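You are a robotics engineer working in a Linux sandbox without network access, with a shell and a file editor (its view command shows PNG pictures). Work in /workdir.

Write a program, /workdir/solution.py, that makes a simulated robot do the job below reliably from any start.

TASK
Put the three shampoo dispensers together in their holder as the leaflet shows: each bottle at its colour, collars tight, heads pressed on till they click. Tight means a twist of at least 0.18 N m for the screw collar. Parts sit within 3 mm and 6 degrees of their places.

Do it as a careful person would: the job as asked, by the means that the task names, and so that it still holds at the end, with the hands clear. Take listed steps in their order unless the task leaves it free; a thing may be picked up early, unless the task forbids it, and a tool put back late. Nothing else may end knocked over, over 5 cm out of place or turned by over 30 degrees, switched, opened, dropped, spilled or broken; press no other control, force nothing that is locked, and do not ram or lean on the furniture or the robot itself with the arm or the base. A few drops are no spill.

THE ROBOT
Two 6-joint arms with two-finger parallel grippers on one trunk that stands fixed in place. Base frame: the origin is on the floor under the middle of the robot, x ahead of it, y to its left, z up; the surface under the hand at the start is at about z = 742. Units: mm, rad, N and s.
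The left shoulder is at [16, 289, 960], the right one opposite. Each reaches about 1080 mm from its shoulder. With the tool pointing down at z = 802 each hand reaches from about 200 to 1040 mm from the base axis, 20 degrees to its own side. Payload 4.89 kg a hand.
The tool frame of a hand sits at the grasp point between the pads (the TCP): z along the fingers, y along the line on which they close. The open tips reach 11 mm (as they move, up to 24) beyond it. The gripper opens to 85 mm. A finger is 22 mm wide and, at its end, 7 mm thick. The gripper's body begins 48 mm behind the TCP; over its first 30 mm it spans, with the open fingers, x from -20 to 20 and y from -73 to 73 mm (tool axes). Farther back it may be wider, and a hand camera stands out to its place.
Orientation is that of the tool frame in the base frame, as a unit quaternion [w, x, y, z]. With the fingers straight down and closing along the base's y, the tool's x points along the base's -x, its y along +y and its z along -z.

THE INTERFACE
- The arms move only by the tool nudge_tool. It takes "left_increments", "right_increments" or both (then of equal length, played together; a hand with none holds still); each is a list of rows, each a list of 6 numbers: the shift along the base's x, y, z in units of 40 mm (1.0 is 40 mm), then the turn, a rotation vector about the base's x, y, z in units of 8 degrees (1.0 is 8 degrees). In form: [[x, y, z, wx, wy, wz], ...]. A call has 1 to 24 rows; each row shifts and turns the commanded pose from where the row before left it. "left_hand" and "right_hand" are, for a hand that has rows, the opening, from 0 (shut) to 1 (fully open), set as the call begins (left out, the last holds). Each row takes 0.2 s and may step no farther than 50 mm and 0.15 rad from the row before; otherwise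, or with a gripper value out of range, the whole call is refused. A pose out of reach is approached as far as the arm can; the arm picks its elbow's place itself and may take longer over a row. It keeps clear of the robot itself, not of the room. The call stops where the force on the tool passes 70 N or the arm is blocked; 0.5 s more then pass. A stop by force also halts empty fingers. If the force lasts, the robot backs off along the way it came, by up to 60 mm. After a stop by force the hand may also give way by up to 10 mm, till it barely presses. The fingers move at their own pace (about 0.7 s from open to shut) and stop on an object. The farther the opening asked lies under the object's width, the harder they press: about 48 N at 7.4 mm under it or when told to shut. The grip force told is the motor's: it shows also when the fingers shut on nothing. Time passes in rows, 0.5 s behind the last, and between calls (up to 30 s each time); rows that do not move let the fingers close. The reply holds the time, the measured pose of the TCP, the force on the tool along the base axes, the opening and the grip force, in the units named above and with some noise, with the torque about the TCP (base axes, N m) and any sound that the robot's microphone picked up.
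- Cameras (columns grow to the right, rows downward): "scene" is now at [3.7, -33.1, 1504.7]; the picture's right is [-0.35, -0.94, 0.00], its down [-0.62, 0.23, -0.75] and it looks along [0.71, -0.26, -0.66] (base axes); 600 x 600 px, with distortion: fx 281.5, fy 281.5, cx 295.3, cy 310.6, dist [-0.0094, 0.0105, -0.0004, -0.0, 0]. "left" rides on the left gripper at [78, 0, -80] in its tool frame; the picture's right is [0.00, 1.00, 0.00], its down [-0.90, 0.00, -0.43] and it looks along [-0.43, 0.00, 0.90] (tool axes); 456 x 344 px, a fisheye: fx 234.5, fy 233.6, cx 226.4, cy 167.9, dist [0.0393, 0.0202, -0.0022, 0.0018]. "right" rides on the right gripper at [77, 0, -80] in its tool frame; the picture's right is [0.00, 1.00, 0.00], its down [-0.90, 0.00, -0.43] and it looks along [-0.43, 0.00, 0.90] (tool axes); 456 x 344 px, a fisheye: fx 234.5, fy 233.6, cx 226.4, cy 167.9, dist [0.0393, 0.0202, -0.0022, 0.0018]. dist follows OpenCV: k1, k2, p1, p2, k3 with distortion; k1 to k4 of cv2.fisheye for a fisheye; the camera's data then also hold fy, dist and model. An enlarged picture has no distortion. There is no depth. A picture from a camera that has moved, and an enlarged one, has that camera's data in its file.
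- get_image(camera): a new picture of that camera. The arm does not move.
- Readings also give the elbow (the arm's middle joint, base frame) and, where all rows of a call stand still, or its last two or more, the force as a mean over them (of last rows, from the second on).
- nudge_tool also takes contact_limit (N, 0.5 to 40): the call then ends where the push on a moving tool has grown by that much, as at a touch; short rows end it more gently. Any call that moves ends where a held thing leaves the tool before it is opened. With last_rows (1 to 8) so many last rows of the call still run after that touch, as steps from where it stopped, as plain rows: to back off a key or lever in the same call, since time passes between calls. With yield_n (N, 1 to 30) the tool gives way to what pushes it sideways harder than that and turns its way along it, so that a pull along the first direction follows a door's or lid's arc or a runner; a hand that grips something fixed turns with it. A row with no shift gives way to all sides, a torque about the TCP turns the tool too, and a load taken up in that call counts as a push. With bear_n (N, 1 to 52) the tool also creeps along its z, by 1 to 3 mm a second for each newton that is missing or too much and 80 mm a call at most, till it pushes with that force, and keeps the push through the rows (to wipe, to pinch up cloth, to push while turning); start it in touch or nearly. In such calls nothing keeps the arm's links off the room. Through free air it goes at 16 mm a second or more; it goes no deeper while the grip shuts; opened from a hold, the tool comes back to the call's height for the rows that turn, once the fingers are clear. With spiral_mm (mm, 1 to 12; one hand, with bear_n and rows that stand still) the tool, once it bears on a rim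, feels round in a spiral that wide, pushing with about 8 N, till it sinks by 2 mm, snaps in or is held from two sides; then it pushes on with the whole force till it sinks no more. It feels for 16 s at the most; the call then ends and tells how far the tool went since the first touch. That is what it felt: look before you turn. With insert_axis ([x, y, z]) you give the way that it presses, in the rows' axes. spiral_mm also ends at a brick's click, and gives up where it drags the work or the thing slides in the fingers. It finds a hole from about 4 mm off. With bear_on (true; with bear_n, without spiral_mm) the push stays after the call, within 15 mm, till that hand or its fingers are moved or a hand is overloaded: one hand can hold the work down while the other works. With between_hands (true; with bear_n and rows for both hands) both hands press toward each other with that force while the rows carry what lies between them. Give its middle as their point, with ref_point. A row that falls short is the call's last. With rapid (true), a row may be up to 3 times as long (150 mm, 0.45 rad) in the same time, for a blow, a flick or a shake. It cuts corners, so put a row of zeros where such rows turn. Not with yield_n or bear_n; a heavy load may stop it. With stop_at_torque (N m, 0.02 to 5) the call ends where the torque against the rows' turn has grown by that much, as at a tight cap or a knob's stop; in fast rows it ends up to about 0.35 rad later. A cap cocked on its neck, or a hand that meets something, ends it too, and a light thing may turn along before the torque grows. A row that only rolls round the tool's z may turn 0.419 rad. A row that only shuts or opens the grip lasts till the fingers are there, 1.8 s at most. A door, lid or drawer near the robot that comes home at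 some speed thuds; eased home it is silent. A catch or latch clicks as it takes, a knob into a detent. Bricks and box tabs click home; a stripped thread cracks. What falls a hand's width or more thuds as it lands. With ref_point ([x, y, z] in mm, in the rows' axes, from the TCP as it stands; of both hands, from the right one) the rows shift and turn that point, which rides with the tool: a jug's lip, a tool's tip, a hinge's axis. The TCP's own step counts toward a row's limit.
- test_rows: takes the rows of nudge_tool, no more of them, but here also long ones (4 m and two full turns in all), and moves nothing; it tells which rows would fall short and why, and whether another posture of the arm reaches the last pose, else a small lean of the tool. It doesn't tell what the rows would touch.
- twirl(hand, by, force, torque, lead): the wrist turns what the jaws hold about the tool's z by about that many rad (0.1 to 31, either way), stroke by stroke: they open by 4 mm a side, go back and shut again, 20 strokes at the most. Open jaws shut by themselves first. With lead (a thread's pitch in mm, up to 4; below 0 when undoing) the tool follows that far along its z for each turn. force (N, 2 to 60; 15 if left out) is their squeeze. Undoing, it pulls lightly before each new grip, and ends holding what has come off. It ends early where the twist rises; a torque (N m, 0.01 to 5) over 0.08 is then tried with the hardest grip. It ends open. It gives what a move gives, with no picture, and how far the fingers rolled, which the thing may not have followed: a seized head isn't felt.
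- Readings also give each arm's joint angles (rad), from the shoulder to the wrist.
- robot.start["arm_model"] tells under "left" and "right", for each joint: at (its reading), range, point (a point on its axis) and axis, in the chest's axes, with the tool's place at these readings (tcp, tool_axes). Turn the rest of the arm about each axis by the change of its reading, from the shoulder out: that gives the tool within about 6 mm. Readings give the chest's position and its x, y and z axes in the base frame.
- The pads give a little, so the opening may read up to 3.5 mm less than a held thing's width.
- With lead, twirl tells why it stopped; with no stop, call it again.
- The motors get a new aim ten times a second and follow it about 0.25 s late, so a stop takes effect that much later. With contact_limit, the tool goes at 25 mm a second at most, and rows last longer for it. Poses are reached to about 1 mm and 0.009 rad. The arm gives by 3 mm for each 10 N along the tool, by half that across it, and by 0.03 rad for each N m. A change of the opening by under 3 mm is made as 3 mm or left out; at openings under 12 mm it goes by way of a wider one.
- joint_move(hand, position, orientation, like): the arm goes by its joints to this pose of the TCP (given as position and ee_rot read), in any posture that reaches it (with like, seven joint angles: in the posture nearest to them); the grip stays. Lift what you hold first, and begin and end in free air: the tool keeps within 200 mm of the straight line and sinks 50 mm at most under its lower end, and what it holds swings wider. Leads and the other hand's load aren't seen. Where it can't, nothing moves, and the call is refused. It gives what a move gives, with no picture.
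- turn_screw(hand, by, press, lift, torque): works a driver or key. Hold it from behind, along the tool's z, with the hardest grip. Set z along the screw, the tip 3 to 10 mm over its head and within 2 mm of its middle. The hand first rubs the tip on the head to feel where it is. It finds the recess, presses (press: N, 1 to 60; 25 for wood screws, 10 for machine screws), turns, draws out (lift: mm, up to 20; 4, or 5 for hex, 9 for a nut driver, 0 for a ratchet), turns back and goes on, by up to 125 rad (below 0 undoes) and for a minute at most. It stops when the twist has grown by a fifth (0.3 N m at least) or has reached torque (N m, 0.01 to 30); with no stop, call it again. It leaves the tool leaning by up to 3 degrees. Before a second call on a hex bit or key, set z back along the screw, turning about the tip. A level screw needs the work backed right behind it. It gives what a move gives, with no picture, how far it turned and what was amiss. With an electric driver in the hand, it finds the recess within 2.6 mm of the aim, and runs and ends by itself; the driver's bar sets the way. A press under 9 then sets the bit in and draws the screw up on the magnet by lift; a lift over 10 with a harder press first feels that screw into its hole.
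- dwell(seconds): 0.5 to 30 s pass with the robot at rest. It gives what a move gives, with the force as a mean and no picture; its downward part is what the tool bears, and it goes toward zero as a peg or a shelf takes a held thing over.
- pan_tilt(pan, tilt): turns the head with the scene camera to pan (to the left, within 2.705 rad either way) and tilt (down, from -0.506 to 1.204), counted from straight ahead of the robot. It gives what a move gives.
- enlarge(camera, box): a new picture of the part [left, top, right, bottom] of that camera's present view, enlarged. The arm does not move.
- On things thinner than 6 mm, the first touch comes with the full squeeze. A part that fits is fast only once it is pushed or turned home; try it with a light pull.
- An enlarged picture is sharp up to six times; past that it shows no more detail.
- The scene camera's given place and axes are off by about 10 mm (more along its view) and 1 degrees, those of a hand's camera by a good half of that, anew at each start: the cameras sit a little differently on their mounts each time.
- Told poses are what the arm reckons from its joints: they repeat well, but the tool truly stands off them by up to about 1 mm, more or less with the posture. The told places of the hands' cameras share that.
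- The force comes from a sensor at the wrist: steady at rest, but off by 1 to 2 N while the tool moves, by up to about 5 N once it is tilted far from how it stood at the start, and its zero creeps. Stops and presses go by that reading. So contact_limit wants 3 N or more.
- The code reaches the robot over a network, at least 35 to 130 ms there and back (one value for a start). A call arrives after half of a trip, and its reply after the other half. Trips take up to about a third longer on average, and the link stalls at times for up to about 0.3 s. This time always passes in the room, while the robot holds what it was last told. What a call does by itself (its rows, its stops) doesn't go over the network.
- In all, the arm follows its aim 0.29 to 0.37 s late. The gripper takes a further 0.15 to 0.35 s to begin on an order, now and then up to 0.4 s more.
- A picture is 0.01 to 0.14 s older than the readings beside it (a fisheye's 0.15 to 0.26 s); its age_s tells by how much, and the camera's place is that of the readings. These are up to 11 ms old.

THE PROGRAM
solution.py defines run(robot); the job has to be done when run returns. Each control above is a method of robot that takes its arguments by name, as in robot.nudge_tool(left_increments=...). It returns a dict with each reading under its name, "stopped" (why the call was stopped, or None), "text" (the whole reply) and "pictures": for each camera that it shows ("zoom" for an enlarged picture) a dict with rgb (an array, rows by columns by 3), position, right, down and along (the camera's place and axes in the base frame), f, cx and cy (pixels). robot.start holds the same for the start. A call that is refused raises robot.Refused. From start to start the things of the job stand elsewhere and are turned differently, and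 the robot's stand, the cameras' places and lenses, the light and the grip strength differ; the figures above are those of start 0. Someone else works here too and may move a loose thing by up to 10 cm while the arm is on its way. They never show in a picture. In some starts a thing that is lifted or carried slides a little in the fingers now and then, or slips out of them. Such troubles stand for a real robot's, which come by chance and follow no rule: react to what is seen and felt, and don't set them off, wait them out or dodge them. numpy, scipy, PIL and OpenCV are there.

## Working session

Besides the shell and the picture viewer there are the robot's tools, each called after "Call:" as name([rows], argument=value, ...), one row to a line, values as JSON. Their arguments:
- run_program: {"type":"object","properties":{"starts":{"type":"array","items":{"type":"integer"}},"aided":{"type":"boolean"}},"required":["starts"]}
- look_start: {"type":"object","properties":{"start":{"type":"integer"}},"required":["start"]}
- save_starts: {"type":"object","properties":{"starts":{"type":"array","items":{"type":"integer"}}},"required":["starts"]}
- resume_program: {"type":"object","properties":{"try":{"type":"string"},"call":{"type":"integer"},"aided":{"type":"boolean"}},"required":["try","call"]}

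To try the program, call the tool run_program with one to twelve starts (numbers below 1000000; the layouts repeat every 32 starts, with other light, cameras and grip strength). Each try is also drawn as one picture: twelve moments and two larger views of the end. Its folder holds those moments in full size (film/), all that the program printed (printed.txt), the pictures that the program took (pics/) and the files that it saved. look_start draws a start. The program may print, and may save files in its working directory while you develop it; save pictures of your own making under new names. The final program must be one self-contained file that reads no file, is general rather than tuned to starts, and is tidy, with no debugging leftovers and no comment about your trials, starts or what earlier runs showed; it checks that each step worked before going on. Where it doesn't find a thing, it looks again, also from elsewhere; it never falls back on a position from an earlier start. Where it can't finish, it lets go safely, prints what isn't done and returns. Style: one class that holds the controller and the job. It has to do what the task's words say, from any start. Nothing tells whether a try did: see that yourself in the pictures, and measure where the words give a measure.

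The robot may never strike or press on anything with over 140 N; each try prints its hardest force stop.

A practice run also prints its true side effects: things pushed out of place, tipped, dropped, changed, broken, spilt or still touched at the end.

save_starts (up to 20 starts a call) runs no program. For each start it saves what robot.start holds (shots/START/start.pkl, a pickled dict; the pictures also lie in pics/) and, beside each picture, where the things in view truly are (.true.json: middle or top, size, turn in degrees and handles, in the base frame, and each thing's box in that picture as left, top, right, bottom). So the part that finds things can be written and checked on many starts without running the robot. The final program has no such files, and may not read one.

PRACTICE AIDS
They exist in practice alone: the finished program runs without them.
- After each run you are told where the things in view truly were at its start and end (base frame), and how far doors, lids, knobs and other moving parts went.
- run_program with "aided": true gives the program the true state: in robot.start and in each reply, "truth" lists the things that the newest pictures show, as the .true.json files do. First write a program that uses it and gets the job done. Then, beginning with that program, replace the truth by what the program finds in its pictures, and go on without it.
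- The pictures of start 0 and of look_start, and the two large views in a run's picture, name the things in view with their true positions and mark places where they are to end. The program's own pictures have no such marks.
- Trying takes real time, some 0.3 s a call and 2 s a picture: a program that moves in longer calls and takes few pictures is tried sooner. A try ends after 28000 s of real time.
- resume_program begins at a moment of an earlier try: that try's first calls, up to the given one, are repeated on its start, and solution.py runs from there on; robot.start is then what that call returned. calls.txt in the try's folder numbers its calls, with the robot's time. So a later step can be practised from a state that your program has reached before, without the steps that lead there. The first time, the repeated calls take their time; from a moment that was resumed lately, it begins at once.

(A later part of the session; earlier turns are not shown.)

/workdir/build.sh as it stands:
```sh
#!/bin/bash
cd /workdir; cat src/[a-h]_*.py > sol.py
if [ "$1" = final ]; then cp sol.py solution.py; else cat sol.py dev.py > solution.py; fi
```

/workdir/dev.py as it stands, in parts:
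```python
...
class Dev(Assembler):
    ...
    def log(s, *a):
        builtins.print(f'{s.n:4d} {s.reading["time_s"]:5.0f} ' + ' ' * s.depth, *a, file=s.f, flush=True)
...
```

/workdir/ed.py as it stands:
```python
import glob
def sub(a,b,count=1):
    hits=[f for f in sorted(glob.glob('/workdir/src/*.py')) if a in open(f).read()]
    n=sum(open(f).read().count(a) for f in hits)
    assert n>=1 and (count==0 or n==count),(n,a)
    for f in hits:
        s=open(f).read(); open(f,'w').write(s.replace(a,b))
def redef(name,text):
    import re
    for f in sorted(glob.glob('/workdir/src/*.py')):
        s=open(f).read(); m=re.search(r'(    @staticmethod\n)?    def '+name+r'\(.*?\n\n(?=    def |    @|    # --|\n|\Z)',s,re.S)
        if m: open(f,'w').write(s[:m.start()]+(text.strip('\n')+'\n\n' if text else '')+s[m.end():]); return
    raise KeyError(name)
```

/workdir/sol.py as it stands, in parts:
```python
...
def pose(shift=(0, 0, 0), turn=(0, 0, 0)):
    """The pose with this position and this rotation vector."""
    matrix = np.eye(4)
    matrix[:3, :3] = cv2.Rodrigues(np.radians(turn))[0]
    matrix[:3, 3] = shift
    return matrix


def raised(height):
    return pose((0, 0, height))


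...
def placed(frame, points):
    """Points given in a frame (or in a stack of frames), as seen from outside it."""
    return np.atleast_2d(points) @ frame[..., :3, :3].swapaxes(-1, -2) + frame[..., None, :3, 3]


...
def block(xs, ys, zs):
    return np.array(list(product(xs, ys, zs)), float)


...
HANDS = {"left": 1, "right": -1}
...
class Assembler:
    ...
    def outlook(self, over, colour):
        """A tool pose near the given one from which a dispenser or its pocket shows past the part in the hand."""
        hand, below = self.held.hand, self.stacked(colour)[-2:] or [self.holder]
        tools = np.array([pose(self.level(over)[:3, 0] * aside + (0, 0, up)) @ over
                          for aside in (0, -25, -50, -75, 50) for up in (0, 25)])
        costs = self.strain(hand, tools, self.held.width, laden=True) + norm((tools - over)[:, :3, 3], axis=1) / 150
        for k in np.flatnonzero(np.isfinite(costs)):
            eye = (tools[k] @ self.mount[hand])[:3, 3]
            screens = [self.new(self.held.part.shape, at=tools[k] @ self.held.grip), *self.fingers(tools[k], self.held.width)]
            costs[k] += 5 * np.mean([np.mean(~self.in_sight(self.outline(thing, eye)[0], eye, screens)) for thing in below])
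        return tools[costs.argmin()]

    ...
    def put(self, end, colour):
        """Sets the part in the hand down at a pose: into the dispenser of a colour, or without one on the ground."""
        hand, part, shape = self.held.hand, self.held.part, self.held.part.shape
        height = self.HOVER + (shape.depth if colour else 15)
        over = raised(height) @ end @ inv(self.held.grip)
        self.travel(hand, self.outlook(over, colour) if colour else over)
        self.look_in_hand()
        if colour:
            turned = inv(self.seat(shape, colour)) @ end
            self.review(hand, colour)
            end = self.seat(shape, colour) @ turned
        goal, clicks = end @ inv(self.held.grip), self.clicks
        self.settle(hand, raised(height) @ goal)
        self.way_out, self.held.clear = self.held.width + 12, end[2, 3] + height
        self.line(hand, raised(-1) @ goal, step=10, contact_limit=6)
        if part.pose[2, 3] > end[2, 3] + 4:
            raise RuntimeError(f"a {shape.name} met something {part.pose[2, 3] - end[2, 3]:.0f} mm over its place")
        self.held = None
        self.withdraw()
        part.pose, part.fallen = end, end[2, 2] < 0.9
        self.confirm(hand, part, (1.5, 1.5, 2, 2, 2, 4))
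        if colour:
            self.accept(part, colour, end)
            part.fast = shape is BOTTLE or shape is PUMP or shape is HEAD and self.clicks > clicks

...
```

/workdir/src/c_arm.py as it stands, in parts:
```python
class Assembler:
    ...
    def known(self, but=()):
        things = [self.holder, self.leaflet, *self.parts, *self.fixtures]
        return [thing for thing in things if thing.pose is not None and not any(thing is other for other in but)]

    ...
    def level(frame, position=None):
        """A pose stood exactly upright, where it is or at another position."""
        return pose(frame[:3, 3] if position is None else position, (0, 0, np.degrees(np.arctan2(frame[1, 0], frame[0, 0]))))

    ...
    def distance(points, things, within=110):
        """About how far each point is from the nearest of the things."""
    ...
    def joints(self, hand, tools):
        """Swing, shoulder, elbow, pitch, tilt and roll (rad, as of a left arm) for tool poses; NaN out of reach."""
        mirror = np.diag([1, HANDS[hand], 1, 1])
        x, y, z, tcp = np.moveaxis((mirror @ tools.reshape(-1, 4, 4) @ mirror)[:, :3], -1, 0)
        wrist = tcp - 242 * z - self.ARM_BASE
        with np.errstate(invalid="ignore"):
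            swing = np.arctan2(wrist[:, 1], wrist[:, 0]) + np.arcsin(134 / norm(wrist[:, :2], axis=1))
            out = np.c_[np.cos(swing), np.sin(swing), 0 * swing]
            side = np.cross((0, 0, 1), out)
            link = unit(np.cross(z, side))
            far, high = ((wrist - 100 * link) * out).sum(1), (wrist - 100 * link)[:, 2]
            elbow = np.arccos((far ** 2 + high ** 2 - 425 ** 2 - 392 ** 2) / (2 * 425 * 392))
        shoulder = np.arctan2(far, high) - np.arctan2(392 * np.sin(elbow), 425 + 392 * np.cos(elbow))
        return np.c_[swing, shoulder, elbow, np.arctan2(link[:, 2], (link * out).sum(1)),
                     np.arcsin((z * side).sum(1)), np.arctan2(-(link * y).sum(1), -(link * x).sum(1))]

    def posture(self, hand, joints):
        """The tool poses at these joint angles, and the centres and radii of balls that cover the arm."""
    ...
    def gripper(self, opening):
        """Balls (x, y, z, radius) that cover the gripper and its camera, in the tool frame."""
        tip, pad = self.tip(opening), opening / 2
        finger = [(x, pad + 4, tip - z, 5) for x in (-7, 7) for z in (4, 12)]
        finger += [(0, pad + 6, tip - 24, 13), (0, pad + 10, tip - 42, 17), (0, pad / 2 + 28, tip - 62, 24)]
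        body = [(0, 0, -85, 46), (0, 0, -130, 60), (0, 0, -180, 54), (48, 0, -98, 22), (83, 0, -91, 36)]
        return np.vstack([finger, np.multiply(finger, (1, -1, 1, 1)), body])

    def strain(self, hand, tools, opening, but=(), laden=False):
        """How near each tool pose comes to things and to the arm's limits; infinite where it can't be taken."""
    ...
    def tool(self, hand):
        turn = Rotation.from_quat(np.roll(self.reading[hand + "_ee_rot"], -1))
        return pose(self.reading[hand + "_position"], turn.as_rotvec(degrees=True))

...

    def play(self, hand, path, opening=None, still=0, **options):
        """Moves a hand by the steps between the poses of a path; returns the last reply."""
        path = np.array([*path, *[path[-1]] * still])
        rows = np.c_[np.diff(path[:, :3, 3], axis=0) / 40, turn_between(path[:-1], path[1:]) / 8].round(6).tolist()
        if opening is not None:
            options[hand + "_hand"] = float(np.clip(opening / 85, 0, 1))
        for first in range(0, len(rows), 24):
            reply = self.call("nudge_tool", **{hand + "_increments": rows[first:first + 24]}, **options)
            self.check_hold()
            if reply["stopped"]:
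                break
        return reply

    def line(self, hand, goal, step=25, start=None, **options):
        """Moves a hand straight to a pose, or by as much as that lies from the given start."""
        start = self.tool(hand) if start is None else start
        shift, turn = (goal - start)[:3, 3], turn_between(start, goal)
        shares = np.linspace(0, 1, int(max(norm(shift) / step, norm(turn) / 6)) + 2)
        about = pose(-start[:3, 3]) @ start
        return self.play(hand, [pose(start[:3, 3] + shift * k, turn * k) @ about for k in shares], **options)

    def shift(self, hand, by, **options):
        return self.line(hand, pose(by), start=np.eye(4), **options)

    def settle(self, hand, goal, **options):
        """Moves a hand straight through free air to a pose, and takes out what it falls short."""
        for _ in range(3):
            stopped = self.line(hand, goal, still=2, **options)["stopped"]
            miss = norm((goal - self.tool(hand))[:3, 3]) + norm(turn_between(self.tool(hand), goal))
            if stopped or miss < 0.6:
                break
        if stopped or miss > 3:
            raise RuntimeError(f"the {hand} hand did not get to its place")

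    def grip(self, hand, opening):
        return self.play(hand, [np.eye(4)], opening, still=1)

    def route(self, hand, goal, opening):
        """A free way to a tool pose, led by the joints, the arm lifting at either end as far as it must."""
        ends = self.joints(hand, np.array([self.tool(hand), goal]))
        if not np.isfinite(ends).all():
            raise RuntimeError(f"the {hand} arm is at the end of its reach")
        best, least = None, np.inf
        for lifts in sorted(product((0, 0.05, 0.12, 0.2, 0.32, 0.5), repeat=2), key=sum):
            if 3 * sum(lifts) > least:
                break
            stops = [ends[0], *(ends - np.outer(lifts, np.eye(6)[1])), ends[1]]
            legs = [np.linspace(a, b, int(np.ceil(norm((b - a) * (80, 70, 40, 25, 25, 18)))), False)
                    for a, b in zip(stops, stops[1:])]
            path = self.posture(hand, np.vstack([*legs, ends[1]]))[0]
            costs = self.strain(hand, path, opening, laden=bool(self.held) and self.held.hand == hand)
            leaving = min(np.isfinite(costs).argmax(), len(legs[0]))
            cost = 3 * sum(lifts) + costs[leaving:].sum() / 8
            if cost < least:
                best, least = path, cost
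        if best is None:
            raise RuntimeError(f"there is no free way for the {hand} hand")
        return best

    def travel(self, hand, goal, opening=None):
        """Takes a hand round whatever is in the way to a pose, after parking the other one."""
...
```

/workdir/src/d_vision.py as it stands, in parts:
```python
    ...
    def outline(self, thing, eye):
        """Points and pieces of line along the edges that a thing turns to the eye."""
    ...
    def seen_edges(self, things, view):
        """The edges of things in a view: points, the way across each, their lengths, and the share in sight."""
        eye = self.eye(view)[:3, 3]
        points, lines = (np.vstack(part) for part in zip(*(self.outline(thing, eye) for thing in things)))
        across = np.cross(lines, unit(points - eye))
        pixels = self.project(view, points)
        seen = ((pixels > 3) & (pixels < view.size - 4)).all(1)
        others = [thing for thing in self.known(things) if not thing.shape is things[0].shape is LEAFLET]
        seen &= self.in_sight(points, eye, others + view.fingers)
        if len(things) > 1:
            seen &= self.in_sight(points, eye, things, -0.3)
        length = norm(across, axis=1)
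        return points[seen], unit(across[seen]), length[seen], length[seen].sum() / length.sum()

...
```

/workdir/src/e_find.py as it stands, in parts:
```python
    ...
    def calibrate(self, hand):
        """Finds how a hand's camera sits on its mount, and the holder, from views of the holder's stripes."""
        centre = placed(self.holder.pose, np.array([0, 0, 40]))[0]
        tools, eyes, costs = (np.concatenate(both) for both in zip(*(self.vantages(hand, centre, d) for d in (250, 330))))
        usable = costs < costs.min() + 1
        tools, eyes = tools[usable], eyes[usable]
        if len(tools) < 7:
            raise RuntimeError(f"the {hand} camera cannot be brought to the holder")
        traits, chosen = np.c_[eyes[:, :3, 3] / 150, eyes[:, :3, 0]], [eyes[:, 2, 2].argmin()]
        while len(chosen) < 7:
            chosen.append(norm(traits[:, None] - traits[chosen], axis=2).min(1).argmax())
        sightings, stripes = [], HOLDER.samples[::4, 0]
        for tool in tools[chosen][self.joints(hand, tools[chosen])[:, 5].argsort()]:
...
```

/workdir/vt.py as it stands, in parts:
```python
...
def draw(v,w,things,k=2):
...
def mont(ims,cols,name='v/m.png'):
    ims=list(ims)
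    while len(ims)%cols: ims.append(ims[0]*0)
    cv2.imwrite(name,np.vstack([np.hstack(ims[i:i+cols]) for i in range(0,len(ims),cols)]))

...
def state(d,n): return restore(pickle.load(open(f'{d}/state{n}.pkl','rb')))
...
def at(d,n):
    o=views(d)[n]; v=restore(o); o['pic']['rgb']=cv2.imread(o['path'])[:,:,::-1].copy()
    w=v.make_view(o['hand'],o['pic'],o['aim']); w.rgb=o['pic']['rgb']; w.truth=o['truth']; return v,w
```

```bash
cd /workdir && cat > lg <<'E'
#!/bin/bash
# lg run start from to [grep -v pattern]
awk -v a=$3 -v b=$4 '$1+0>=a && $1+0<=b' runs/$(printf %03d $1)_start$2/log.txt | grep -v "${5:-^$}" | sed 's/  */ /g; s/\[ /[/g; s/\. / /g; s/\.\]/]/g; s/ \]/]/g' | cut -c1-${W:-230}
E
chmod +x lg; ./lg 15 16 5 40 'fit holder\|detect holder'; ./lg 15 9 47 106 'detect'
```

```text
 10 11 detect leaflet [10] .69 .52 .49 .45 [1126.9 0.2 879.1] yaw -86.9 tilt 1.5
 10 11 > calibrate left [9s cpu 1]
 11 17 ~ l 23 [408.7 -213.9 -171.4 17.8 -11.3 -169.5] _hand=85 p [843.9 8.7 1029.9] F [0.1 -0.3 0.7] T [-0.02, 0.04, -0.01] w 85.1 g 0.1 
 13 21 ~ l 15 [55.2 157.6 -65.1 -31.7 41.3 69.2] _hand=85 p [899.2 166.7 964.1] F [-0.2 1.4 -3.2] T [-0.38, 0.09, 0.0] w 85.1 g 0.1 
 15 25 ~ l 15 [-162.4 -277.8 -6.5 74 -45.5 -35.9] _hand=85 p [736.6 -111 958.3] F [1.5 -2.2 1.9] T [-0.01, 0.3, 0.27] w 85.1 g 0.0 
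 17 30 ~ l 20 [-20.5 201 6.5 -104.4 -13.4 74.7] _hand=85 p [717 89.7 964.9] F [0.7 -0.1 0.1] T [0.03, 0.19, -0.04] w 85.1 g 0.1 
 19 34 ~ l 11 [-0.5 -162.6 -0.1 5.3 -0 59.8] _hand=85 p [715.6 -73.2 964.5] F [0.8 -1.1 1.4] T [0.02, 0.25, 0.09] w 85.1 g 0.1 
 21 37 ~ l 12 [157.3 138.5 -23.7 -47.3 38.7 41.6] _hand=85 p [873.4 65.6 941.4] F [-0.6 1.2 -2.5] T [-0.33, -0.02, 0.04] w 85.1 g 0.1 
 23 41 ~ l 13 [-163.2 28.6 16.2 -29.4 -22.2 71.2] _hand=85 p [709.5 94 957.2] F [0.3 0.4 0.2] T [0.0, 0.24, -0.1] w 85.1 g 0.0 
 24 41 mount [-3.6 -0.8 -2.9] [-1.6 2.2 -3.2] [851.9 1.6 758.5] yaw -101.6 tilt 0.0 ERR [-0.1 -0.4 0.5] true yaw -102.0 tilt 0
 24 41 > calibrate right [33s cpu 3]
 25 47 ~ l 24 [-238.8 118.2 227.1 87.7 12 -124.7] p [470.7 212.6 1185.2] F [0.4 -0.4 -0.8] T [0.05, 0.06, -0.01] w 85.1 g 0.1 
 26 48 ~ l 4 [-35.7 10.8 17 1.8 3 -10.6] p [435 223 1201.9] F [-0.3 -0.2 -0.6] T [0.11, 0.02, -0.03] w 85.1 g 0.0 
 27 52 ~ r 16 [430.5 133.7 -252.1 42.4 -20.8 98.9] _hand=85 p [893.1 -154.8 949.4] F [-0 0.5 1.6] T [-0.19, -0.08, -0.03] w 85.1 g 0.1 
 29 56 ~ r 10 [-59.2 126.7 62.3 -38.8 2.9 -41.2] _hand=85 p [834.2 -28.8 1012] F [0.3 -0.3 0.2] T [0.05, 0.03, -0.02] w 85.1 g 0.0 
 30 56 !! TROUBLE there is no free way for the right hand
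 30 56 mount [0 0 0] [0 0 0] [843.2 -4.8 764.9] yaw -101.5 tilt 0.5 ERR [-8.8 -6.8 6.9] true yaw -102.0 tilt 0
 30 56 > calibrate right [43s cpu 4]
 30 56 !! TROUBLE there is no free way for the right hand
 30 56 mount [0 0 0] [0 0 0] [843.2 -4.8 764.9] yaw -101.5 tilt 0.5 ERR [-8.8 -6.8 6.9] true yaw -102.0 tilt 0
 30 56 > calibrate right [43s cpu 4]
 30 56 !! TROUBLE there is no free way for the right hand
 30 56 mount [0 0 0] [0 0 0] [843.2 -4.8 764.9] yaw -101.5 tilt 0.5 ERR [-8.8 -6.8 6.9] true yaw -102.0 tilt 0
 30 56 > calibrate right [43s cpu 4]
 30 56 !! TROUBLE there is no free way for the right hand
 30 56 mount [0 0 0] [0 0 0] [843.2 -4.8 764.9] yaw -101.5 tilt 0.5 ERR [-8.8 -6.8 6.9] true yaw -102.0 tilt 0
 30 56 > calibrate right [44s cpu 4]
 30 56 !! TROUBLE there is no free way for the right hand
 30 56 mount [0 0 0] [0 0 0] [843.2 -4.8 764.9] yaw -101.5 tilt 0.5 ERR [-8.8 -6.8 6.9] true yaw -102.0 tilt 0
 30 56 > calibrate right [44s cpu 5]
 30 56 !! TROUBLE there is no free way for the right hand
 30 56 mount [0 0 0] [0 0 0] [843.2 -4.8 764.9] yaw -101.5 tilt 0.5 ERR [-8.8 -6.8 6.9] true yaw -102.0 tilt 0
 30 56 > calibrate right [44s cpu 5]
 30 56 !! TROUBLE there is no free way for the right hand
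 30 56 mount [0 0 0] [0 0 0] [843.2 -4.8 764.9] yaw -101.5 tilt 0.5 ERR [-8.8 -6.8 6.9] true yaw -102.0 tilt 0
 30 56 > calibrate right [44s cpu 5]
 30 56 !! TROUBLE there is no free way for the right hand
 30 56 mount [0 0 0] [0 0 0] [843.2 -4.8 764.9] yaw -101.5 tilt 0.5 ERR [-8.8 -6.8 6.9] true yaw -102.0 tilt 0
 30 56 > calibrate right [44s cpu 5]
 30 56 !! TROUBLE there is no free way for the right hand
 30 56 mount [0 0 0] [0 0 0] [843.2 -4.8 764.9] yaw -101.5 tilt 0.5 ERR [-8.8 -6.8 6.9] true yaw -102.0 tilt 0
 30 56 !! CRASH Traceback (most recent call last):
 30 56 END [44s cpu 5]
 47 85 > install [80s cpu 19]
 47 85 > pick bottle [81s cpu 20]
 48 104 ~ r 21 [-273.5 6.6 156.6 -33.5 -11.9 124.7] p [438.3 -230.1 1201.1] F [-0.3 0.1 -0.3] T [-0.06, -0.05, 0.02] w 85.2 g 0.1 
 49 108 ~ l 17 [493.6 86.9 -302.7 -1.8 -11.8 -5.1] _hand=64 p [939 331.4 898.5] F [-0.1 0 0.3] T [-0.02, -0.02, 0.0] w 64.3 g 0.0 
 50 108 fit bottle 1 [50] 0.85 share 1.00 moved [0.4 -0.2 -0.5] [0.1 -0.1 -0.6] [953.9 328.3 798.8] yaw 78.3 tilt 0.2 ERR [0.9 0.3 -0.2] true yaw -101.0 tilt 0
 51 109 ~ l 1 [2.4 -0.7 -10 -0.2 -0.4 -0.5] p [941.4 330.7 888.3] F [-0.9 0.3 0.9] T [-0.04, -0.1, 0.0] w 64.3 g 0.0 
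 52 112 ~ l 4 [10.3 -2 -48.7 0.4 0.2 0.1] contact_limit=8 p [952.1 329.1 839.9] F [-0.4 0.2 0.7] T [-0.04, -0.08, -0.01] w 64.3 g 0.0 
 53 114 ~ l 3 [-0.4 -0.4 -0.3 -0.3 0.1 -0] contact_limit=8 p [952 328 839.7] F [-0.5 0.2 0.9] T [-0.02, -0.03, 0.0] w 64.3 g 0.0 
 54 115 ~ l 3 [-0.3 0.7 -0.1 -0.1 -0.4 -0] contact_limit=8 p [952 329 840] F [-0.2 0.2 0.2] T [0.0, -0.02, -0.02] w 64.3 g 0.1 
 55 117 ~ l 1 [0 0 0 0 0 0] _hand=42 p [952 329 840] F [-0.4 0.2 0.3] T [0.0, -0.02, -0.01] w 50.4 g 37.6 
 56 119 ~ l 7 [0 0 72 0 0 0] p [951.4 329.2 911.5] F [-0.8 -0.3 -0.1] T [0.04, -0.11, -0.03] w 50.4 g 38.4 
 56 119 > put pink [103s cpu 20]
 57 121 ~ l 6 [-60.5 -144.7 3.9 -0.1 0.1 3.6] p [891.1 184.3 915.1] F [-0.8 -0.1 -0.3] T [-0.01, -0.06, -0.01] w 50.4 g 38.0 
 58 121 fit bottle 1 [58] 0.87 share 0.95 moved [-0 -0.1 0.1] [-0.3 0.2 0.2] [892.7 184 873.9] yaw 82.1 tilt 0.5 ERR [0.7 -0 -0.1] true yaw -97.0 tilt 1
 59 121 fit holder 1 [59] 0.98 share 0.74 moved [-1 1.2 -0.6] [-0 0 -0.5] [805.8 114.9 752.6] yaw -98.7 tilt 0.0 ERR [-0.2 0.9 -0.4] true yaw -98.0 tilt 0
 60 124 ~ l 6 [-74.9 11.9 -25.3 0.2 -0.5 -0.8] p [816.2 196.3 890.2] F [-0.8 -0.2 -0.3] T [0.07, -0.09, 0.0] w 50.4 g 37.8 
 61 125 ~ l 3 [0 -0.1 -0.4 0.1 0.2 -0.2] p [816.2 196.2 890.3] F [-0.5 -0.3 -0.2] T [0.05, -0.06, 0.0] w 50.4 g 38.3 
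 62 126 ~ l 3 [0 0 -0.5 0.1 0.2 -0.2] p [816.2 196.2 890.1] F [-0.8 0.1 0.2] T [0.01, -0.11, -0.01] w 50.4 g 38.3 
 63 129 ~ l 5 [0 0 -45.3 -0.4 0.1 0.3] contact_limit=6 p [816.5 196.2 846] F [-1.4 -0.2 3.7] T [0.01, -0.04, 0.01] w 50.4 g 37.9 
 64 130 ~ l 1 [0 0 0 0 0 0] _hand=62 p [816.6 196.3 844] F [-0.9 -0 1.4] T [-0.05, -0.08, -0.01] w 62.4 g 0.0 
 65 132 ~ l 7 [-12.9 2 58.6 0 0 0] p [803.1 198.4 901.9] F [-0.8 0.3 0.2] T [-0.04, -0.08, -0.04] w 62.4 g 0.1 
 66 132 fit bottle 1 [66] 0.79 share 0.87 moved [0.4 -0.3 0] [0.2 -0 -0] [818.5 195.6 804.7] yaw 81.3 tilt 0.2 ERR [0.5 -0.4 -0.3] true yaw -98.0 tilt 0
 66 132 > install [118s cpu 21]
 66 132 > pick bottle [118s cpu 21]
 67 136 ~ l 13 [135.8 248.3 -4 -6.5 12.7 77] _hand=64 p [938.4 446.5 898.4] F [0.3 0.2 0.2] T [0.05, 0.04, 0.0] w 65.2 g 0.0 
 68 136 fit bottle 1 [68] 0.84 share 1.00 moved [-0.4 -0.9 -0] [-0.1 0.1 -1.2] [938.6 446 798.8] yaw 67.4 tilt 0.0 ERR [0.6 -0 -0.2] true yaw -112.0 tilt 0
 69 137 ~ l 1 [0.3 -0.6 -10.6 0.3 0.4 -1.3] p [939.4 445.9 888.1] F [0 0 0.3] T [-0.01, 0.0, 0.01] w 65.2 g 0.0 
 70 140 ~ l 5 [-0.8 0 -50.3 -0 -0.3 -0.2] contact_limit=8 p [938.8 445.4 837.6] F [0 -0.2 0.4] T [0.02, 0.01, 0.02] w 65.2 g 0.1 
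 71 142 ~ l 3 [-0.2 0.5 0.2 -0 -0.3 0.2] contact_limit=8 p [938.7 446.7 837.8] F [-0.5 -0.1 0.1] T [0.04, -0.11, 0.01] w 65.2 g 0.0 
 72 143 ~ l 3 [-0.1 -0.8 0 -0.2 0.3 -0.3] contact_limit=8 p [937.6 445.4 837.8] F [-0.4 -0.1 0.1] T [-0.02, -0.04, 0.01] w 65.2 g 0.1 
 73 145 ~ l 1 [0 0 0 0 0 0] _hand=42 p [938 445.3 838.3] F [-0.4 -0 0.3] T [-0.03, -0.06, 0.0] w 50.4 g 38.0 
 74 147 ~ l 7 [0 0 72 0 0 0] p [937.9 445.5 909.8] F [-0.1 0.1 -0.5] T [-0.03, -0.03, -0.02] w 50.4 g 38.4 
 74 147 > put blue [129s cpu 22]
 75 152 ~ l 16 [-132.3 -331.4 3.4 0.1 -0.5 13.9] p [806.2 113.8 913.6] F [-0 -0.3 -0.3] T [0.01, -0.07, 0.01] w 50.4 g 38.3 
 76 152 fit bottle 1 [76] 0.79 share 0.97 moved [0.3 -0.2 0.1] [0 -0.8 0] [806.9 114.6 874.2] yaw 81.0 tilt 1.2 ERR [-0.1 -0.4 -0.8] true yaw -98.0 tilt 1
 77 152 fit holder 2 [77] 0.99 share 0.57 moved [0.3 -1.4 -0.1] [0 0 -0] [806.1 113.5 752.5] yaw -98.7 tilt 0.0 ERR [0.1 -0.5 -0.5] true yaw -98.0 tilt 0
 78 154 ~ l 4 [0.1 -1 -25.7 -0.3 1.1 0.3] p [805.5 112.8 887.3] F [-0.2 -0.2 0.1] T [-0.01, -0.05, 0.01] w 50.4 g 38.3 
 79 155 ~ l 3 [0.8 0 0.6 -0.3 0.1 -0.4] p [807.1 113.3 888.2] F [-0.1 -0.1 -0.4] T [0.03, -0.04, 0.0] w 50.4 g 38.3 
 80 156 ~ l 3 [-0.8 -0.5 -0.3 0.2 -0.4 0.1] p [805.8 113.1 888.2] F [0 -0.1 -0.3] T [0.04, 0.01, -0.01] w 50.4 g 38.4 
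 81 159 ~ l 5 [0.5 -0.3 -45.3 0.2 0.2 -0.4] contact_limit=6 p [806.1 112.2 843.8] F [0.4 0.3 2.8] T [-0.02, 0.04, 0.0] w 50.4 g 37.9 
 82 160 ~ l 1 [0 0 0 0 0 0] _hand=62 p [806.2 112.3 842.1] F [-0.1 0.2 1.4] T [-0.02, -0.08, 0.01] w 62.0 g 0.0 
 83 162 ~ l 7 [0.3 -0 60 0 0 0] p [807 112.1 902.5] F [-0.1 0.2 0.1] T [-0.03, -0.01, -0.02] w 62.0 g 0.1 
 84 162 fit bottle 1 [84] 0.75 share 0.89 moved [0 -0 0] [-0.1 0 -0.7] [806.1 113.4 804.5] yaw 80.6 tilt 0.1 ERR [0.1 -0.6 -0.5] true yaw -99.0 tilt 0
 84 162 > install [147s cpu 23]
 84 162 > pick bottle [147s cpu 23]
 85 165 ~ l 9 [-2 261.7 -4 -0.1 -0.3 3.4] _hand=64 p [805.2 374.1 898.2] F [-0.2 0.2 -0.2] T [0.04, -0.02, 0.01] w 65.2 g 0.0 
 86 165 fit bottle 1 [86] 0.84 share 1.00 moved [-0 -1.2 -0.6] [0.1 0 -0.9] [805 372.4 798.8] yaw 83.4 tilt 0.0 ERR [-0 -0.6 -0.2] true yaw -96.0 tilt 0
 87 166 ~ l 1 [-0.2 -1.7 -10.3 0.2 -0.2 -0.7] p [804.3 372.7 888.2] F [0.4 -0.3 0.1] T [0.03, 0.06, 0.02] w 65.2 g 0.1 
 88 169 ~ l 5 [0.7 -0.3 -50.3 0.1 -0.1 -0.2] contact_limit=8 p [805.2 372.2 838] F [-0.2 -0.2 0.1] T [0.02, -0.03, 0.02] w 65.2 g 0.0 
 89 171 ~ l 3 [-0.2 0.2 -0.1 0.2 0.3 0.3] contact_limit=8 p [805.2 372.1 838.1] F [-0.2 -0.3 0.3] T [0.02, -0.01, 0.01] w 65.2 g 0.1 
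 90 172 ~ l 3 [-0.2 0.3 -0.2 -0.2 -0.2 -0.2] contact_limit=8 p [805.3 372.3 837.1] F [-0.2 -0.4 0.7] T [0.07, -0.06, 0.02] w 65.2 g 0.1 
 91 174 ~ l 1 [0 0 0 0 0 0] _hand=42 p [805.5 372.3 837.5] F [-0.3 -0.1 0.9] T [0.0, -0.15, 0.0] w 50.0 g 38.0 
 92 176 ~ l 7 [0 0 72 0 0 0] p [804.7 372.1 909.4] F [-0.1 0.1 -0.1] T [-0.02, -0.02, -0.01] w 50.0 g 38.7 
 92 176 > put yellow [157s cpu 23]
 93 180 ~ l 15 [-11 -339.7 2.7 0.1 -0.1 -2.1] p [794.2 32.9 912] F [-0.1 -0.3 -0.3] T [0.0, -0.06, 0.01] w 50.0 g 37.6 
 94 180 fit bottle 1 [94] 0.83 share 0.94 moved [-0 0.6 -0] [-0.1 0.5 -0.2] [794.3 33.6 873.3] yaw 81.0 tilt 0.3 ERR [0.3 -0.4 -0.7] true yaw -98.0 tilt 0
 95 180 fit holder 3 [95] 0.37 share 0.22 moved [1 0 -0] [0 0 0] [807.1 113.5 752.5] yaw -98.7 tilt 0.0 ERR [1.1 -0.5 -0.5] true yaw -98.0 tilt 0
 95 180 > find_holder [164s cpu 24]
 95 180 > seek [164s cpu 24]
 96 183 ~ l 8 [30.6 146.5 93.6 -24.6 5.5 -5.8] _hand=85 p [824 179.6 1006.4] F [0.8 -0.3 0.3] T [0.08, 0.0, -0.08] w 85.2 g 0.2 
 98 186 ~ l 7 [31.1 112.9 -68.8 -28.9 8.6 0.9] _hand=85 p [855.9 292.8 937] F [2.7 0.5 0.2] T [0.02, 0.08, -0.33] w 85.2 g 0.0 
 100 190 ~ l 12 [-60.4 -222.6 73.8 52 -17.7 -5.1] _hand=85 p [794.7 69.8 1011.2] F [-0.1 0 0.3] T [-0.03, -0.06, 0.0] w 85.2 g 0.1 
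 101 190 !! TROUBLE the holder was not where it had been
 101 190 > install [173s cpu 26]
 101 190 > put yellow [173s cpu 26]
 102 192 ~ l 5 [-0.3 -38.1 -99.1 -0.1 -0.6 6.8] p [794.9 32.2 912.1] F [0.1 -0.1 -0.3] T [-0.04, -0.03, 0.02] w 85.2 g 0.1 
 103 192 fit bottle 1 [103] 0.21 share 1.00 moved [-0.4 -1.6 -5] [0.3 -0.2 2.7] [794.8 31.3 868.4] yaw 83.9 tilt 0.4 ERR [-28.2 2.3 67.4] true yaw -98.0 tilt 62
 103 192 !! TROUBLE the bottle cannot be made out in the fingers
 103 192 > install [176s cpu 27]
 103 192 > put yellow [176s cpu 27]
 104 194 ~ l 3 [-0.5 -0.5 0 -0.1 0 0.2] p [794.1 31.6 911.9] F [-0.1 0.4 0.1] T [-0.05, 0.0, 0.01] w 85.2 g 0.1 
 105 194 fit bottle 1 [105] 0.21 share 1.00 moved [-0.2 -0.7 -4.6] [0.9 -0.3 0.2] [794.2 31.7 868.6] yaw 81.4 tilt 1.0 ERR [-28.8 2.7 67.6] true yaw -98.0 tilt 62
 105 194 !! TROUBLE the bottle cannot be made out in the fingers
 105 194 > install [178s cpu 28]
 105 194 > put yellow [178s cpu 28]
 106 196 ~ l 3 [0.3 0.1 0.2 -0.1 0 0.2] p [794.1 31.7 911.9] F [-0 0.1 0.1] T [-0.05, -0.02, 0.0] w 85.2 g 0.1 
```

```bash
cd /workdir && cat > t.py <<'E'
from vt import *
v=state('runs/015_start16',30)
print(v.joints('right',v.tool('right')), v.strain('right',v.tool('right'),85))
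ims=[]
for n in (58,59,66,77,94,95):
    v,w=at('runs/015_start9',n); ims.append(draw(v,w,[v.holder]+v.parts[:3],1))
mont(ims,3)
E
python t.py
cat > solution.py <<'E'
import numpy as np
np.set_printoptions(precision=2,suppress=True,linewidth=200)
def run(robot):
    p0=np.array(robot.start['left_position'])
    def go(rows,**k):
        r=robot.nudge_tool(left_increments=rows,**k); return np.r_[np.array(r['left_position'])-p0, np.array(r['left_ee_rot'])[[0,1,3]]*114.6]
    Z=[0]*6
    print('zero'); print(np.array([go([Z]) for _ in range(4)]))
    print('dwell'); print(np.array([np.array(robot.dwell(seconds=1)['left_position'])-p0 for _ in range(2)]))
    for d in (0.01,0.25):
        a=np.array([go([[0,0,d,0,0,0],[0,0,-d,0,0,0],Z,Z]) for _ in range(14)]); print(d,a[:4],a.mean(0),a.std(0))
    print('zero'); print(np.array([go([Z]) for _ in range(3)]))
    a=np.array([go([[0,0,.1,0,0,0],[0,0,-.1,0,0,0],Z,Z],contact_limit=6) for _ in range(10)]); print(a.mean(0),a.std(0))
    print(robot.nudge_tool(left_increments=[Z])['text'])
E
```

```text
[[-0.31  1.1   0.21 -0.    0.   -0.73]] [inf]
```

View /workdir/v/m.png

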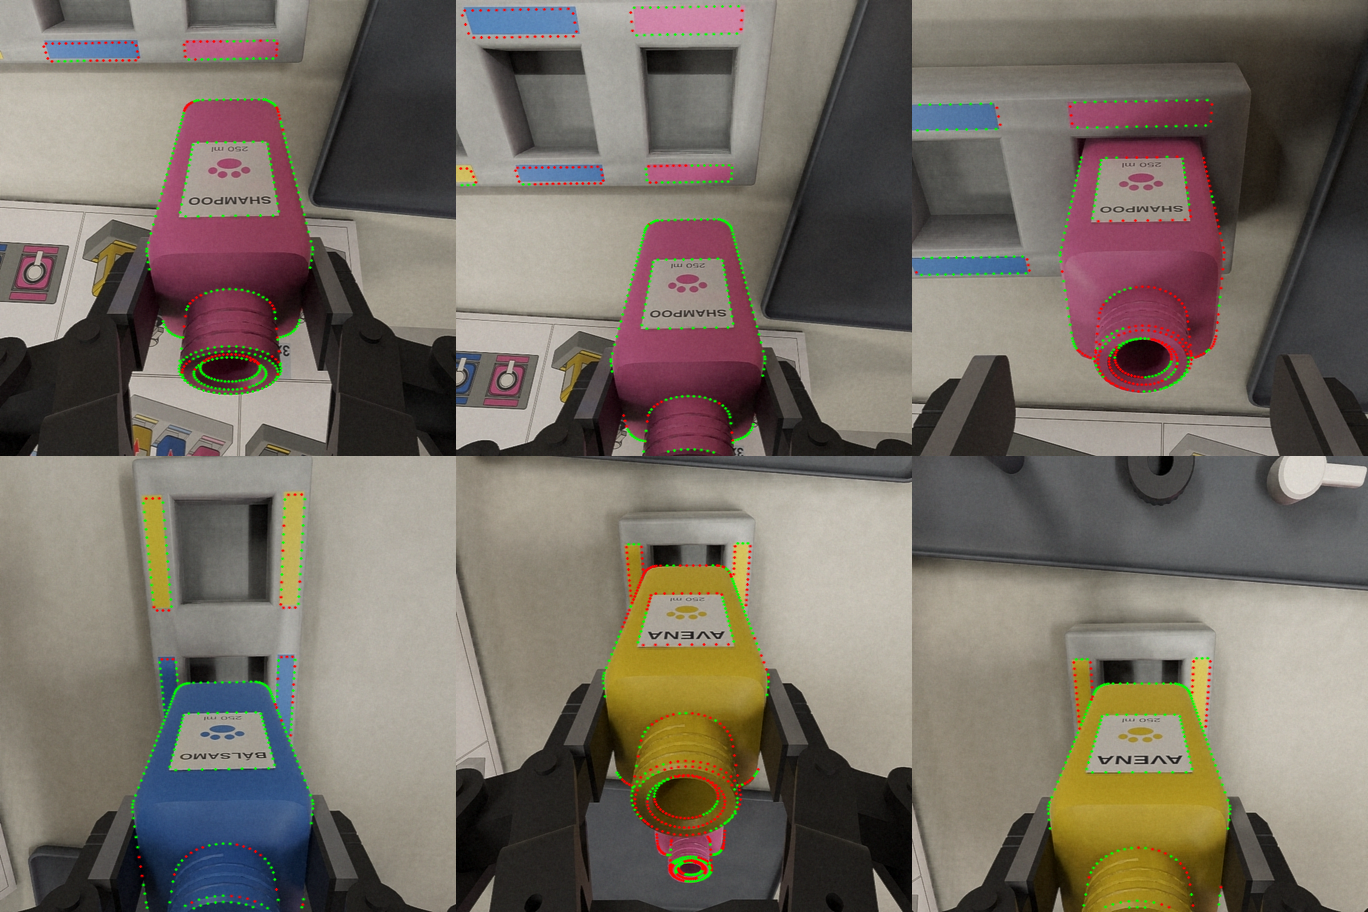

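Call:
run_program(starts=[16], aided=true)

```text
start 16: the program ran to its end; ended at 69 s after 48 calls; force stops 0; side effects: none; picture: runs/016_start16/film.png
truly, at the start (base frame, mm): bottle holder middle [852.0, 2.0, 758.0], turned -102.0 degrees; pink pump bottle middle [889.0, 286.0, 804.0], turned -74.0 degrees; dip pump middle [890.0, -214.0, 814.0], turned -88.0 degrees; blue pump bottle middle [822.0, 384.0, 804.0], turned -85.0 degrees; dip pump middle [893.0, -289.0, 814.0], turned -88.0 degrees; yellow pump bottle middle [736.0, 259.0, 804.0], turned -69.0 degrees; dip pump middle [897.0, -364.0, 814.0], turned -88.0 degrees; screw collar middle [805.0, -218.0, 751.0], turned 92.0 degrees; pump head middle [720.0, -222.0, 753.0], turned -88.0 degrees; screw collar middle [809.0, -293.0, 751.0], turned 92.0 degrees; pump head middle [723.0, -297.0, 753.0], turned -88.0 degrees; screw collar middle [812.0, -368.0, 751.0], turned 92.0 degrees; pump head middle [726.0, -372.0, 753.0], turned -88.0 degrees; bottle tray middle [794.0, 322.0, 745.0], turned -78.0 degrees; pump tray middle [814.0, -293.0, 768.0], turned -88.0 degrees
truly, at the end (base frame, mm): bottle holder middle [852.0, 2.0, 758.0], turned -102.0 degrees; pink pump bottle middle [889.0, 286.0, 804.0], turned -74.0 degrees; dip pump middle [890.0, -214.0, 814.0], turned -88.0 degrees; blue pump bottle middle [822.0, 384.0, 804.0], turned -85.0 degrees; dip pump middle [893.0, -289.0, 814.0], turned -88.0 degrees; yellow pump bottle middle [736.0, 259.0, 804.0], turned -69.0 degrees; dip pump middle [897.0, -364.0, 814.0], turned -88.0 degrees; screw collar middle [805.0, -218.0, 751.0], turned 92.0 degrees; pump head middle [720.0, -222.0, 753.0], turned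 -88.0 degrees; screw collar middle [809.0, -293.0, 751.0], turned 92.0 degrees; pump head middle [723.0, -297.0, 753.0], turned -88.0 degrees; screw collar middle [812.0, -368.0, 751.0], turned 92.0 degrees; pump head middle [726.0, -372.0, 753.0], turned -88.0 degrees; bottle tray middle [794.0, 322.0, 745.0], turned -78.0 degrees; pump tray middle [814.0, -293.0, 768.0], turned -88.0 degrees
zero
[[ 0.1  -0.2   0.    0.11 -0.11  0.  ]
 [ 0.   -0.2   0.    0.11 -0.11  0.  ]
 [ 0.   -0.2   0.    0.11 -0.11  0.  ]
 [ 0.1  -0.2   0.    0.11 -0.11  0.  ]]
dwell
[[ 0.1 -0.2  0. ]
 [ 0.  -0.2  0. ]]
0.01 [[ 0.   -0.2   0.    0.11 -0.11  0.  ]
 [ 0.   -0.2   0.    0.11 -0.11  0.  ]
 [ 0.1  -0.2   0.    0.11 -0.11  0.  ]
 [ 0.1  -0.2   0.    0.11 -0.11  0.  ]] [ 0.06 -0.2   0.    0.11 -0.11  0.  ] [0.05 0.   0.   0.   0.   0.  ]
0.25 [[ 0.2  -0.3  -0.1   0.11 -0.11  0.  ]
 [ 0.   -0.3   0.    0.11 -0.11  0.  ]
 [ 0.1  -0.3  -0.2   0.11 -0.11  0.  ]
 [ 0.2  -0.4   0.    0.11 -0.11  0.  ]] [-0.06 -0.13 -0.04  0.11 -0.11  0.  ] [0.26 0.31 0.16 0.   0.   0.  ]
zero
[[-0.2   0.1  -0.1   0.11 -0.11  0.  ]
 [-0.2   0.1  -0.1   0.11 -0.11  0.  ]
 [-0.2   0.1  -0.1   0.11 -0.11  0.  ]]
[-0.2  -0.14  0.06  0.11 -0.11  0.  ] [0.12 0.1  0.27 0.   0.   0.  ]
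time_s: 69.3
left_position: [593.4, 196.9, 1035.7]
left_ee_rot: [0.001, -0.001, 1.0, 0.0]
left_contact_force: [0.0, -0.2, -1.0]
left_mean force: [-0.15, -0.18, -0.87]
left_ft_torque: [0.02, 0.01, -0.01]
left_gripper_width: 85.1
left_grasp_force: 0.0
left_joint angles: [0.162, 0.197, 0.0, 1.63, 1.827, 1.571, 0.164]
left_elbow: [141.1, 400.1, 1377.1]
right_position: [545.6, -289.2, 1012.4]
right_ee_rot: [-0.001, 0.0, 1.0, 0.0]
right_contact_force: [0.4, -0.3, 0.1]
right_mean force: [0.12, -0.16, 0.16]
right_ft_torque: [0.03, 0.06, -0.01]
right_gripper_width: 85.1
right_grasp_force: 0.0
right_joint angles: [-0.007, 0.037, 0.0, 1.873, 1.908, 1.571, -0.005]
right_elbow: [75.2, -412.9, 1385.0]
left joints allow a turn about the tool's z of: [3.142, -2.793]
chest position: [-0.0, -0.0, 960.1]
chest axes: [[1.0, 0.0, 0.0], [0.0, 1.0, 0.0], [0.0, 0.0, 1.0]]
head pan, tilt: [-0.024, 0.876]
```

```bash
cd /workdir && python - <<'E'
from ed import *
redef('strain','''
    def crowding(self, hand, joints, opening, but=(), laden=False):
        """How near the arm comes to things at each set of joint angles; infinite where it would touch."""
        balls = self.gripper(opening)
        if self.held:
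            but = (*but, self.held.part)
        if laden:
            balls = np.vstack([balls, np.insert(placed(self.held.grip, self.held.part.shape.skin), 3, 9, axis=1)])
        tools, arm, radii = self.posture(hand, joints)
        centres, radii = np.hstack([arm, placed(tools, balls[:, :3])]), np.r_[radii, balls[:, 3]]
        gaps = self.distance(centres.reshape(-1, 3), self.known(but)).reshape(centres.shape[:2])
        other = next(name for name in HANDS if name != hand)
        resting = placed(self.tool(other), [(0, 0, -40), (0, 0, -140), (0, 0, -240), (90, 0, -100), (100, 0, -240)])
        floor = self.table + (280 if self.leaflet.pose is None else 0)
        gaps = np.min([gaps, centres[..., 2] - floor, norm(centres[:, :, None] - resting, axis=3).min(2) - 85], 0) - radii
        return np.where(gaps > 0, 0.3 * np.exp(-abs(gaps) / (3 + radii / 6)), np.inf).sum(1)

    def strain(self, hand, tools, opening, but=(), laden=False):
        """How near each tool pose comes to things and to the arm's limits; infinite where it can't be taken."""
        joints = self.joints(hand, tools)
        usable = ((joints > (-1.6, -1.2, 0.22, -0.95, -1.1, -2.95)) & (joints < (1.6, 1.9, 2.75, 1.25, 1.1, 2.95))).all(1)
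        costs = np.where(usable, 3 * np.maximum(0.55 - joints[:, 2], 0) + 3 * np.maximum(abs(joints[:, 5]) - 2.7, 0), np.inf)
        costs[usable] += self.crowding(hand, joints[usable], opening, but, laden)
        return costs
''')
sub("elbow = np.arccos((far ** 2 + high ** 2 - 425 ** 2 - 392 ** 2) / (2 * 425 * 392))","elbow = np.arccos(np.minimum((far ** 2 + high ** 2 - 425 ** 2 - 392 ** 2) / (2 * 425 * 392), 1))")
sub("for tool poses; NaN out of reach.","for tool poses; out of reach, stretched.")
sub('''        if not np.isfinite(ends).all():
            raise RuntimeError(f"the {hand} arm is at the end of its reach")
''','')
sub('''            path = self.posture(hand, np.vstack([*legs, ends[1]]))[0]
            costs = self.strain(hand, path, opening, laden=bool(self.held) and self.held.hand == hand)
            leaving = min(np.isfinite(costs).argmax(), len(legs[0]))''','''            path = np.vstack([*legs, ends[1]])
            costs = self.crowding(hand, path, opening, laden=self.carries(hand))
            leaving = min(np.isfinite(costs).argmax(), len(legs[0]) + 1)''')
sub('''{hand} hand")
        return best''','''{hand} hand")
        return self.posture(hand, best)[0]''')
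sub('''    def play(self, hand''','''    def carries(self, hand):
        return bool(self.held) and self.held.hand == hand

    def play(self, hand''')
sub("        if opening is not None:\n","        if opening is not None and not self.carries(hand):\n")
redef('settle','''
    def settle(self, hand, goal, **options):
        """Moves a hand straight through free air to a pose, and shifts it till its tips or its load's foot are there."""
        point, tolerance = (self.held.grip, 0.4) if self.held else (raised(20), 0.8)
        stopped = self.line(hand, goal, still=1, **options)["stopped"]
        for _ in range(3):
            miss = ((goal - self.tool(hand)) @ point)[:3, 3]
            if stopped or norm(miss) > 5:
                raise RuntimeError(f"the {hand} hand did not get to its place")
            if norm(miss * (1, 1, 0.5)) < tolerance:
                break
            stopped = self.shift(hand, miss, still=1)["stopped"]
''')
sub('''        points, lines = (np.vstack(part) for part in zip(*(self.outline(thing, eye) for thing in things)))
''','''        outlines = [self.outline(thing, eye) for thing in things]
        points, lines = (np.vstack(part) for part in zip(*outlines))
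''')
sub("length[seen].sum() / length.sum()","length[seen].sum() / length[:len(outlines[0][0])].sum()")
sub('''        tools = np.array([pose(self.level(over)[:3, 0] * aside + (0, 0, up)) @ over
                          for aside in (0, -25, -50, -75, 50) for up in (0, 25)])
''','''        shifts = placed(self.level(over, (0, 0, 0)), block((0, -25, -50, -75, 50), (0, -70, 70), (0, 25, 100)))
        tools = np.array([pose(shift) @ over for shift in shifts])
''')
sub("norm((tools - over)[:, :3, 3], axis=1) / 150","norm(shifts, axis=1) / 80")
sub('''        self.settle(hand, raised(height) @ goal)
        self.way_out, self.held.clear = self.held.width + 12, end[2, 3] + height
        self.line(hand, raised(-1) @ goal, step=10, contact_limit=6)
''','''        self.travel(hand, raised(height) @ goal)
        self.way_out, self.held.clear = self.held.width + 12, end[2, 3] + height
        self.settle(hand, raised(height - 9) @ goal, contact_limit=6)
        self.shift(hand, (0, 0, end[2, 3] - 1 - part.pose[2, 3]), step=10, contact_limit=6)
''')
sub("usable = costs < costs.min() + 1","usable = costs < costs.min() + 0.7")
E
./build.sh
```

```text
(no output)
```

Call:
run_program(starts=[9,16], aided=true)

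```text
start 9: the program ran to its end; ended at 1680 s after 1229 calls; force stops 0; side effects: pu head1 is still touched; picture: runs/017_start9/film.png
truly, at the start (base frame, mm): bottle holder middle [806.0, 114.0, 753.0], turned -98.0 degrees; pink pump bottle middle [953.0, 328.0, 799.0], turned -101.0 degrees; dip pump middle [848.0, -111.0, 809.0], turned -103.0 degrees; blue pump bottle middle [938.0, 446.0, 799.0], turned -112.0 degrees; dip pump middle [832.0, -184.0, 809.0], turned -103.0 degrees; yellow pump bottle middle [805.0, 373.0, 799.0], turned -96.0 degrees; dip pump middle [815.0, -257.0, 809.0], turned -103.0 degrees; screw collar middle [765.0, -92.0, 746.0], turned 77.0 degrees; pump head middle [681.0, -73.0, 748.0], turned -103.0 degrees; screw collar middle [749.0, -165.0, 746.0], turned 77.0 degrees; pump head middle [665.0, -147.0, 748.0], turned -103.0 degrees; screw collar middle [732.0, -238.0, 746.0], turned 77.0 degrees; pump head middle [649.0, -220.0, 748.0], turned -103.0 degrees; pump tray middle [754.0, -166.0, 762.0], turned -103.0 degrees
truly, at the end (base frame, mm): bottle holder middle [804.0, 113.0, 753.0], turned -97.0 degrees; pink pump bottle middle [814.0, 194.0, 805.0], turned -99.0 degrees; dip pump middle [794.0, 32.0, 827.0], turned -96.0 degrees; blue pump bottle middle [925.0, 107.0, 758.0], turned -66.0 degrees; dip pump middle [945.0, 116.0, 757.0], turned -66.0 degrees; yellow pump bottle middle [793.0, 32.0, 805.0], turned -97.0 degrees; dip pump middle [814.0, 194.0, 827.0], turned -101.0 degrees; screw collar middle [978.0, 130.0, 758.0], turned 114.0 degrees; pump head middle [681.0, -73.0, 748.0], turned -103.0 degrees; screw collar middle [793.0, 32.0, 863.0], turned 76.0 degrees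; pump head middle [429.0, -229.0, 1175.0], turned -92.0 degrees; screw collar middle [814.0, 194.0, 863.0], turned 71.0 degrees; pump head middle [649.0, -220.0, 748.0], turned -103.0 degrees
Trying again: the pink collar is not tight yet.
Trying again: the pink collar is not tight yet.
Trying again: the pink collar is not tight yet.
Trying again: the pink collar is not tight yet.
Trying again: the blue collar is not tight yet.
Trying again: the blue collar is not tight yet.
Trying again: a head met something 10 mm over its place.
Trying again: the blue dispenser does not look as it should.
Trying again: the blue dispenser does not look as it should.
Trying again: the head cannot be made out in the fingers.
Trying again: the blue dispenser does not look as it should.
Trying again: the holder was not where it had been.
Trying again: the holder was not where it had been.
Trying again: the blue dispenser does not look as it should.
Giving up: the holder was not where it had been.

start 16: the program ran to its end; ended at 1173 s after 663 calls; force stops 0; side effects: pu head0 is still touched; picture: runs/017_start16/film.png
truly, at the start (base frame, mm): bottle holder middle [852.0, 2.0, 758.0], turned -102.0 degrees; pink pump bottle middle [889.0, 286.0, 804.0], turned -74.0 degrees; dip pump middle [890.0, -214.0, 814.0], turned -88.0 degrees; blue pump bottle middle [822.0, 384.0, 804.0], turned -85.0 degrees; dip pump middle [893.0, -289.0, 814.0], turned -88.0 degrees; yellow pump bottle middle [736.0, 259.0, 804.0], turned -69.0 degrees; dip pump middle [897.0, -364.0, 814.0], turned -88.0 degrees; screw collar middle [805.0, -218.0, 751.0], turned 92.0 degrees; pump head middle [720.0, -222.0, 753.0], turned -88.0 degrees; screw collar middle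 [809.0, -293.0, 751.0], turned 92.0 degrees; pump head middle [723.0, -297.0, 753.0], turned -88.0 degrees; screw collar middle [812.0, -368.0, 751.0], turned 92.0 degrees; pump head middle [726.0, -372.0, 753.0], turned -88.0 degrees; bottle tray middle [794.0, 322.0, 745.0], turned -78.0 degrees; pump tray middle [814.0, -293.0, 768.0], turned -88.0 degrees
truly, at the end (base frame, mm): bottle holder middle [852.0, 2.0, 758.0], turned -102.0 degrees; pink pump bottle middle [872.0, 151.0, 793.0], turned 21.0 degrees; dip pump middle [852.0, 3.0, 832.0], turned -87.0 degrees; blue pump bottle middle [852.0, 2.0, 810.0], turned -102.0 degrees; dip pump middle [862.0, 168.0, 785.0], turned 13.0 degrees; yellow pump bottle middle [814.0, -158.0, 787.0], turned 78.0 degrees; dip pump middle [813.0, -178.0, 778.0], turned 53.0 degrees; screw collar middle [812.0, -210.0, 762.0], turned -116.0 degrees; pump head middle [422.0, 222.0, 1184.0], turned -85.0 degrees; screw collar middle [852.0, 2.0, 868.0], turned 86.0 degrees; pump head middle [723.0, -297.0, 753.0], turned -88.0 degrees; screw collar middle [846.0, 197.0, 771.0], turned -162.0 degrees; pump head middle [726.0, -372.0, 753.0], turned -88.0 degrees
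Trying again: the pink collar is not tight yet.
Trying again: a head met something 11 mm over its place.
Trying again: a head met something 10 mm over its place.
Trying again: the yellow dispenser does not look as it should.
Trying again: a head met something 10 mm over its place.
Trying again: the holder was not where it had been.
Trying again: the holder was not where it had been.
Trying again: the holder was not where it had been.
Trying again: the holder was not where it had been.
Giving up: the holder was not where it had been.
```

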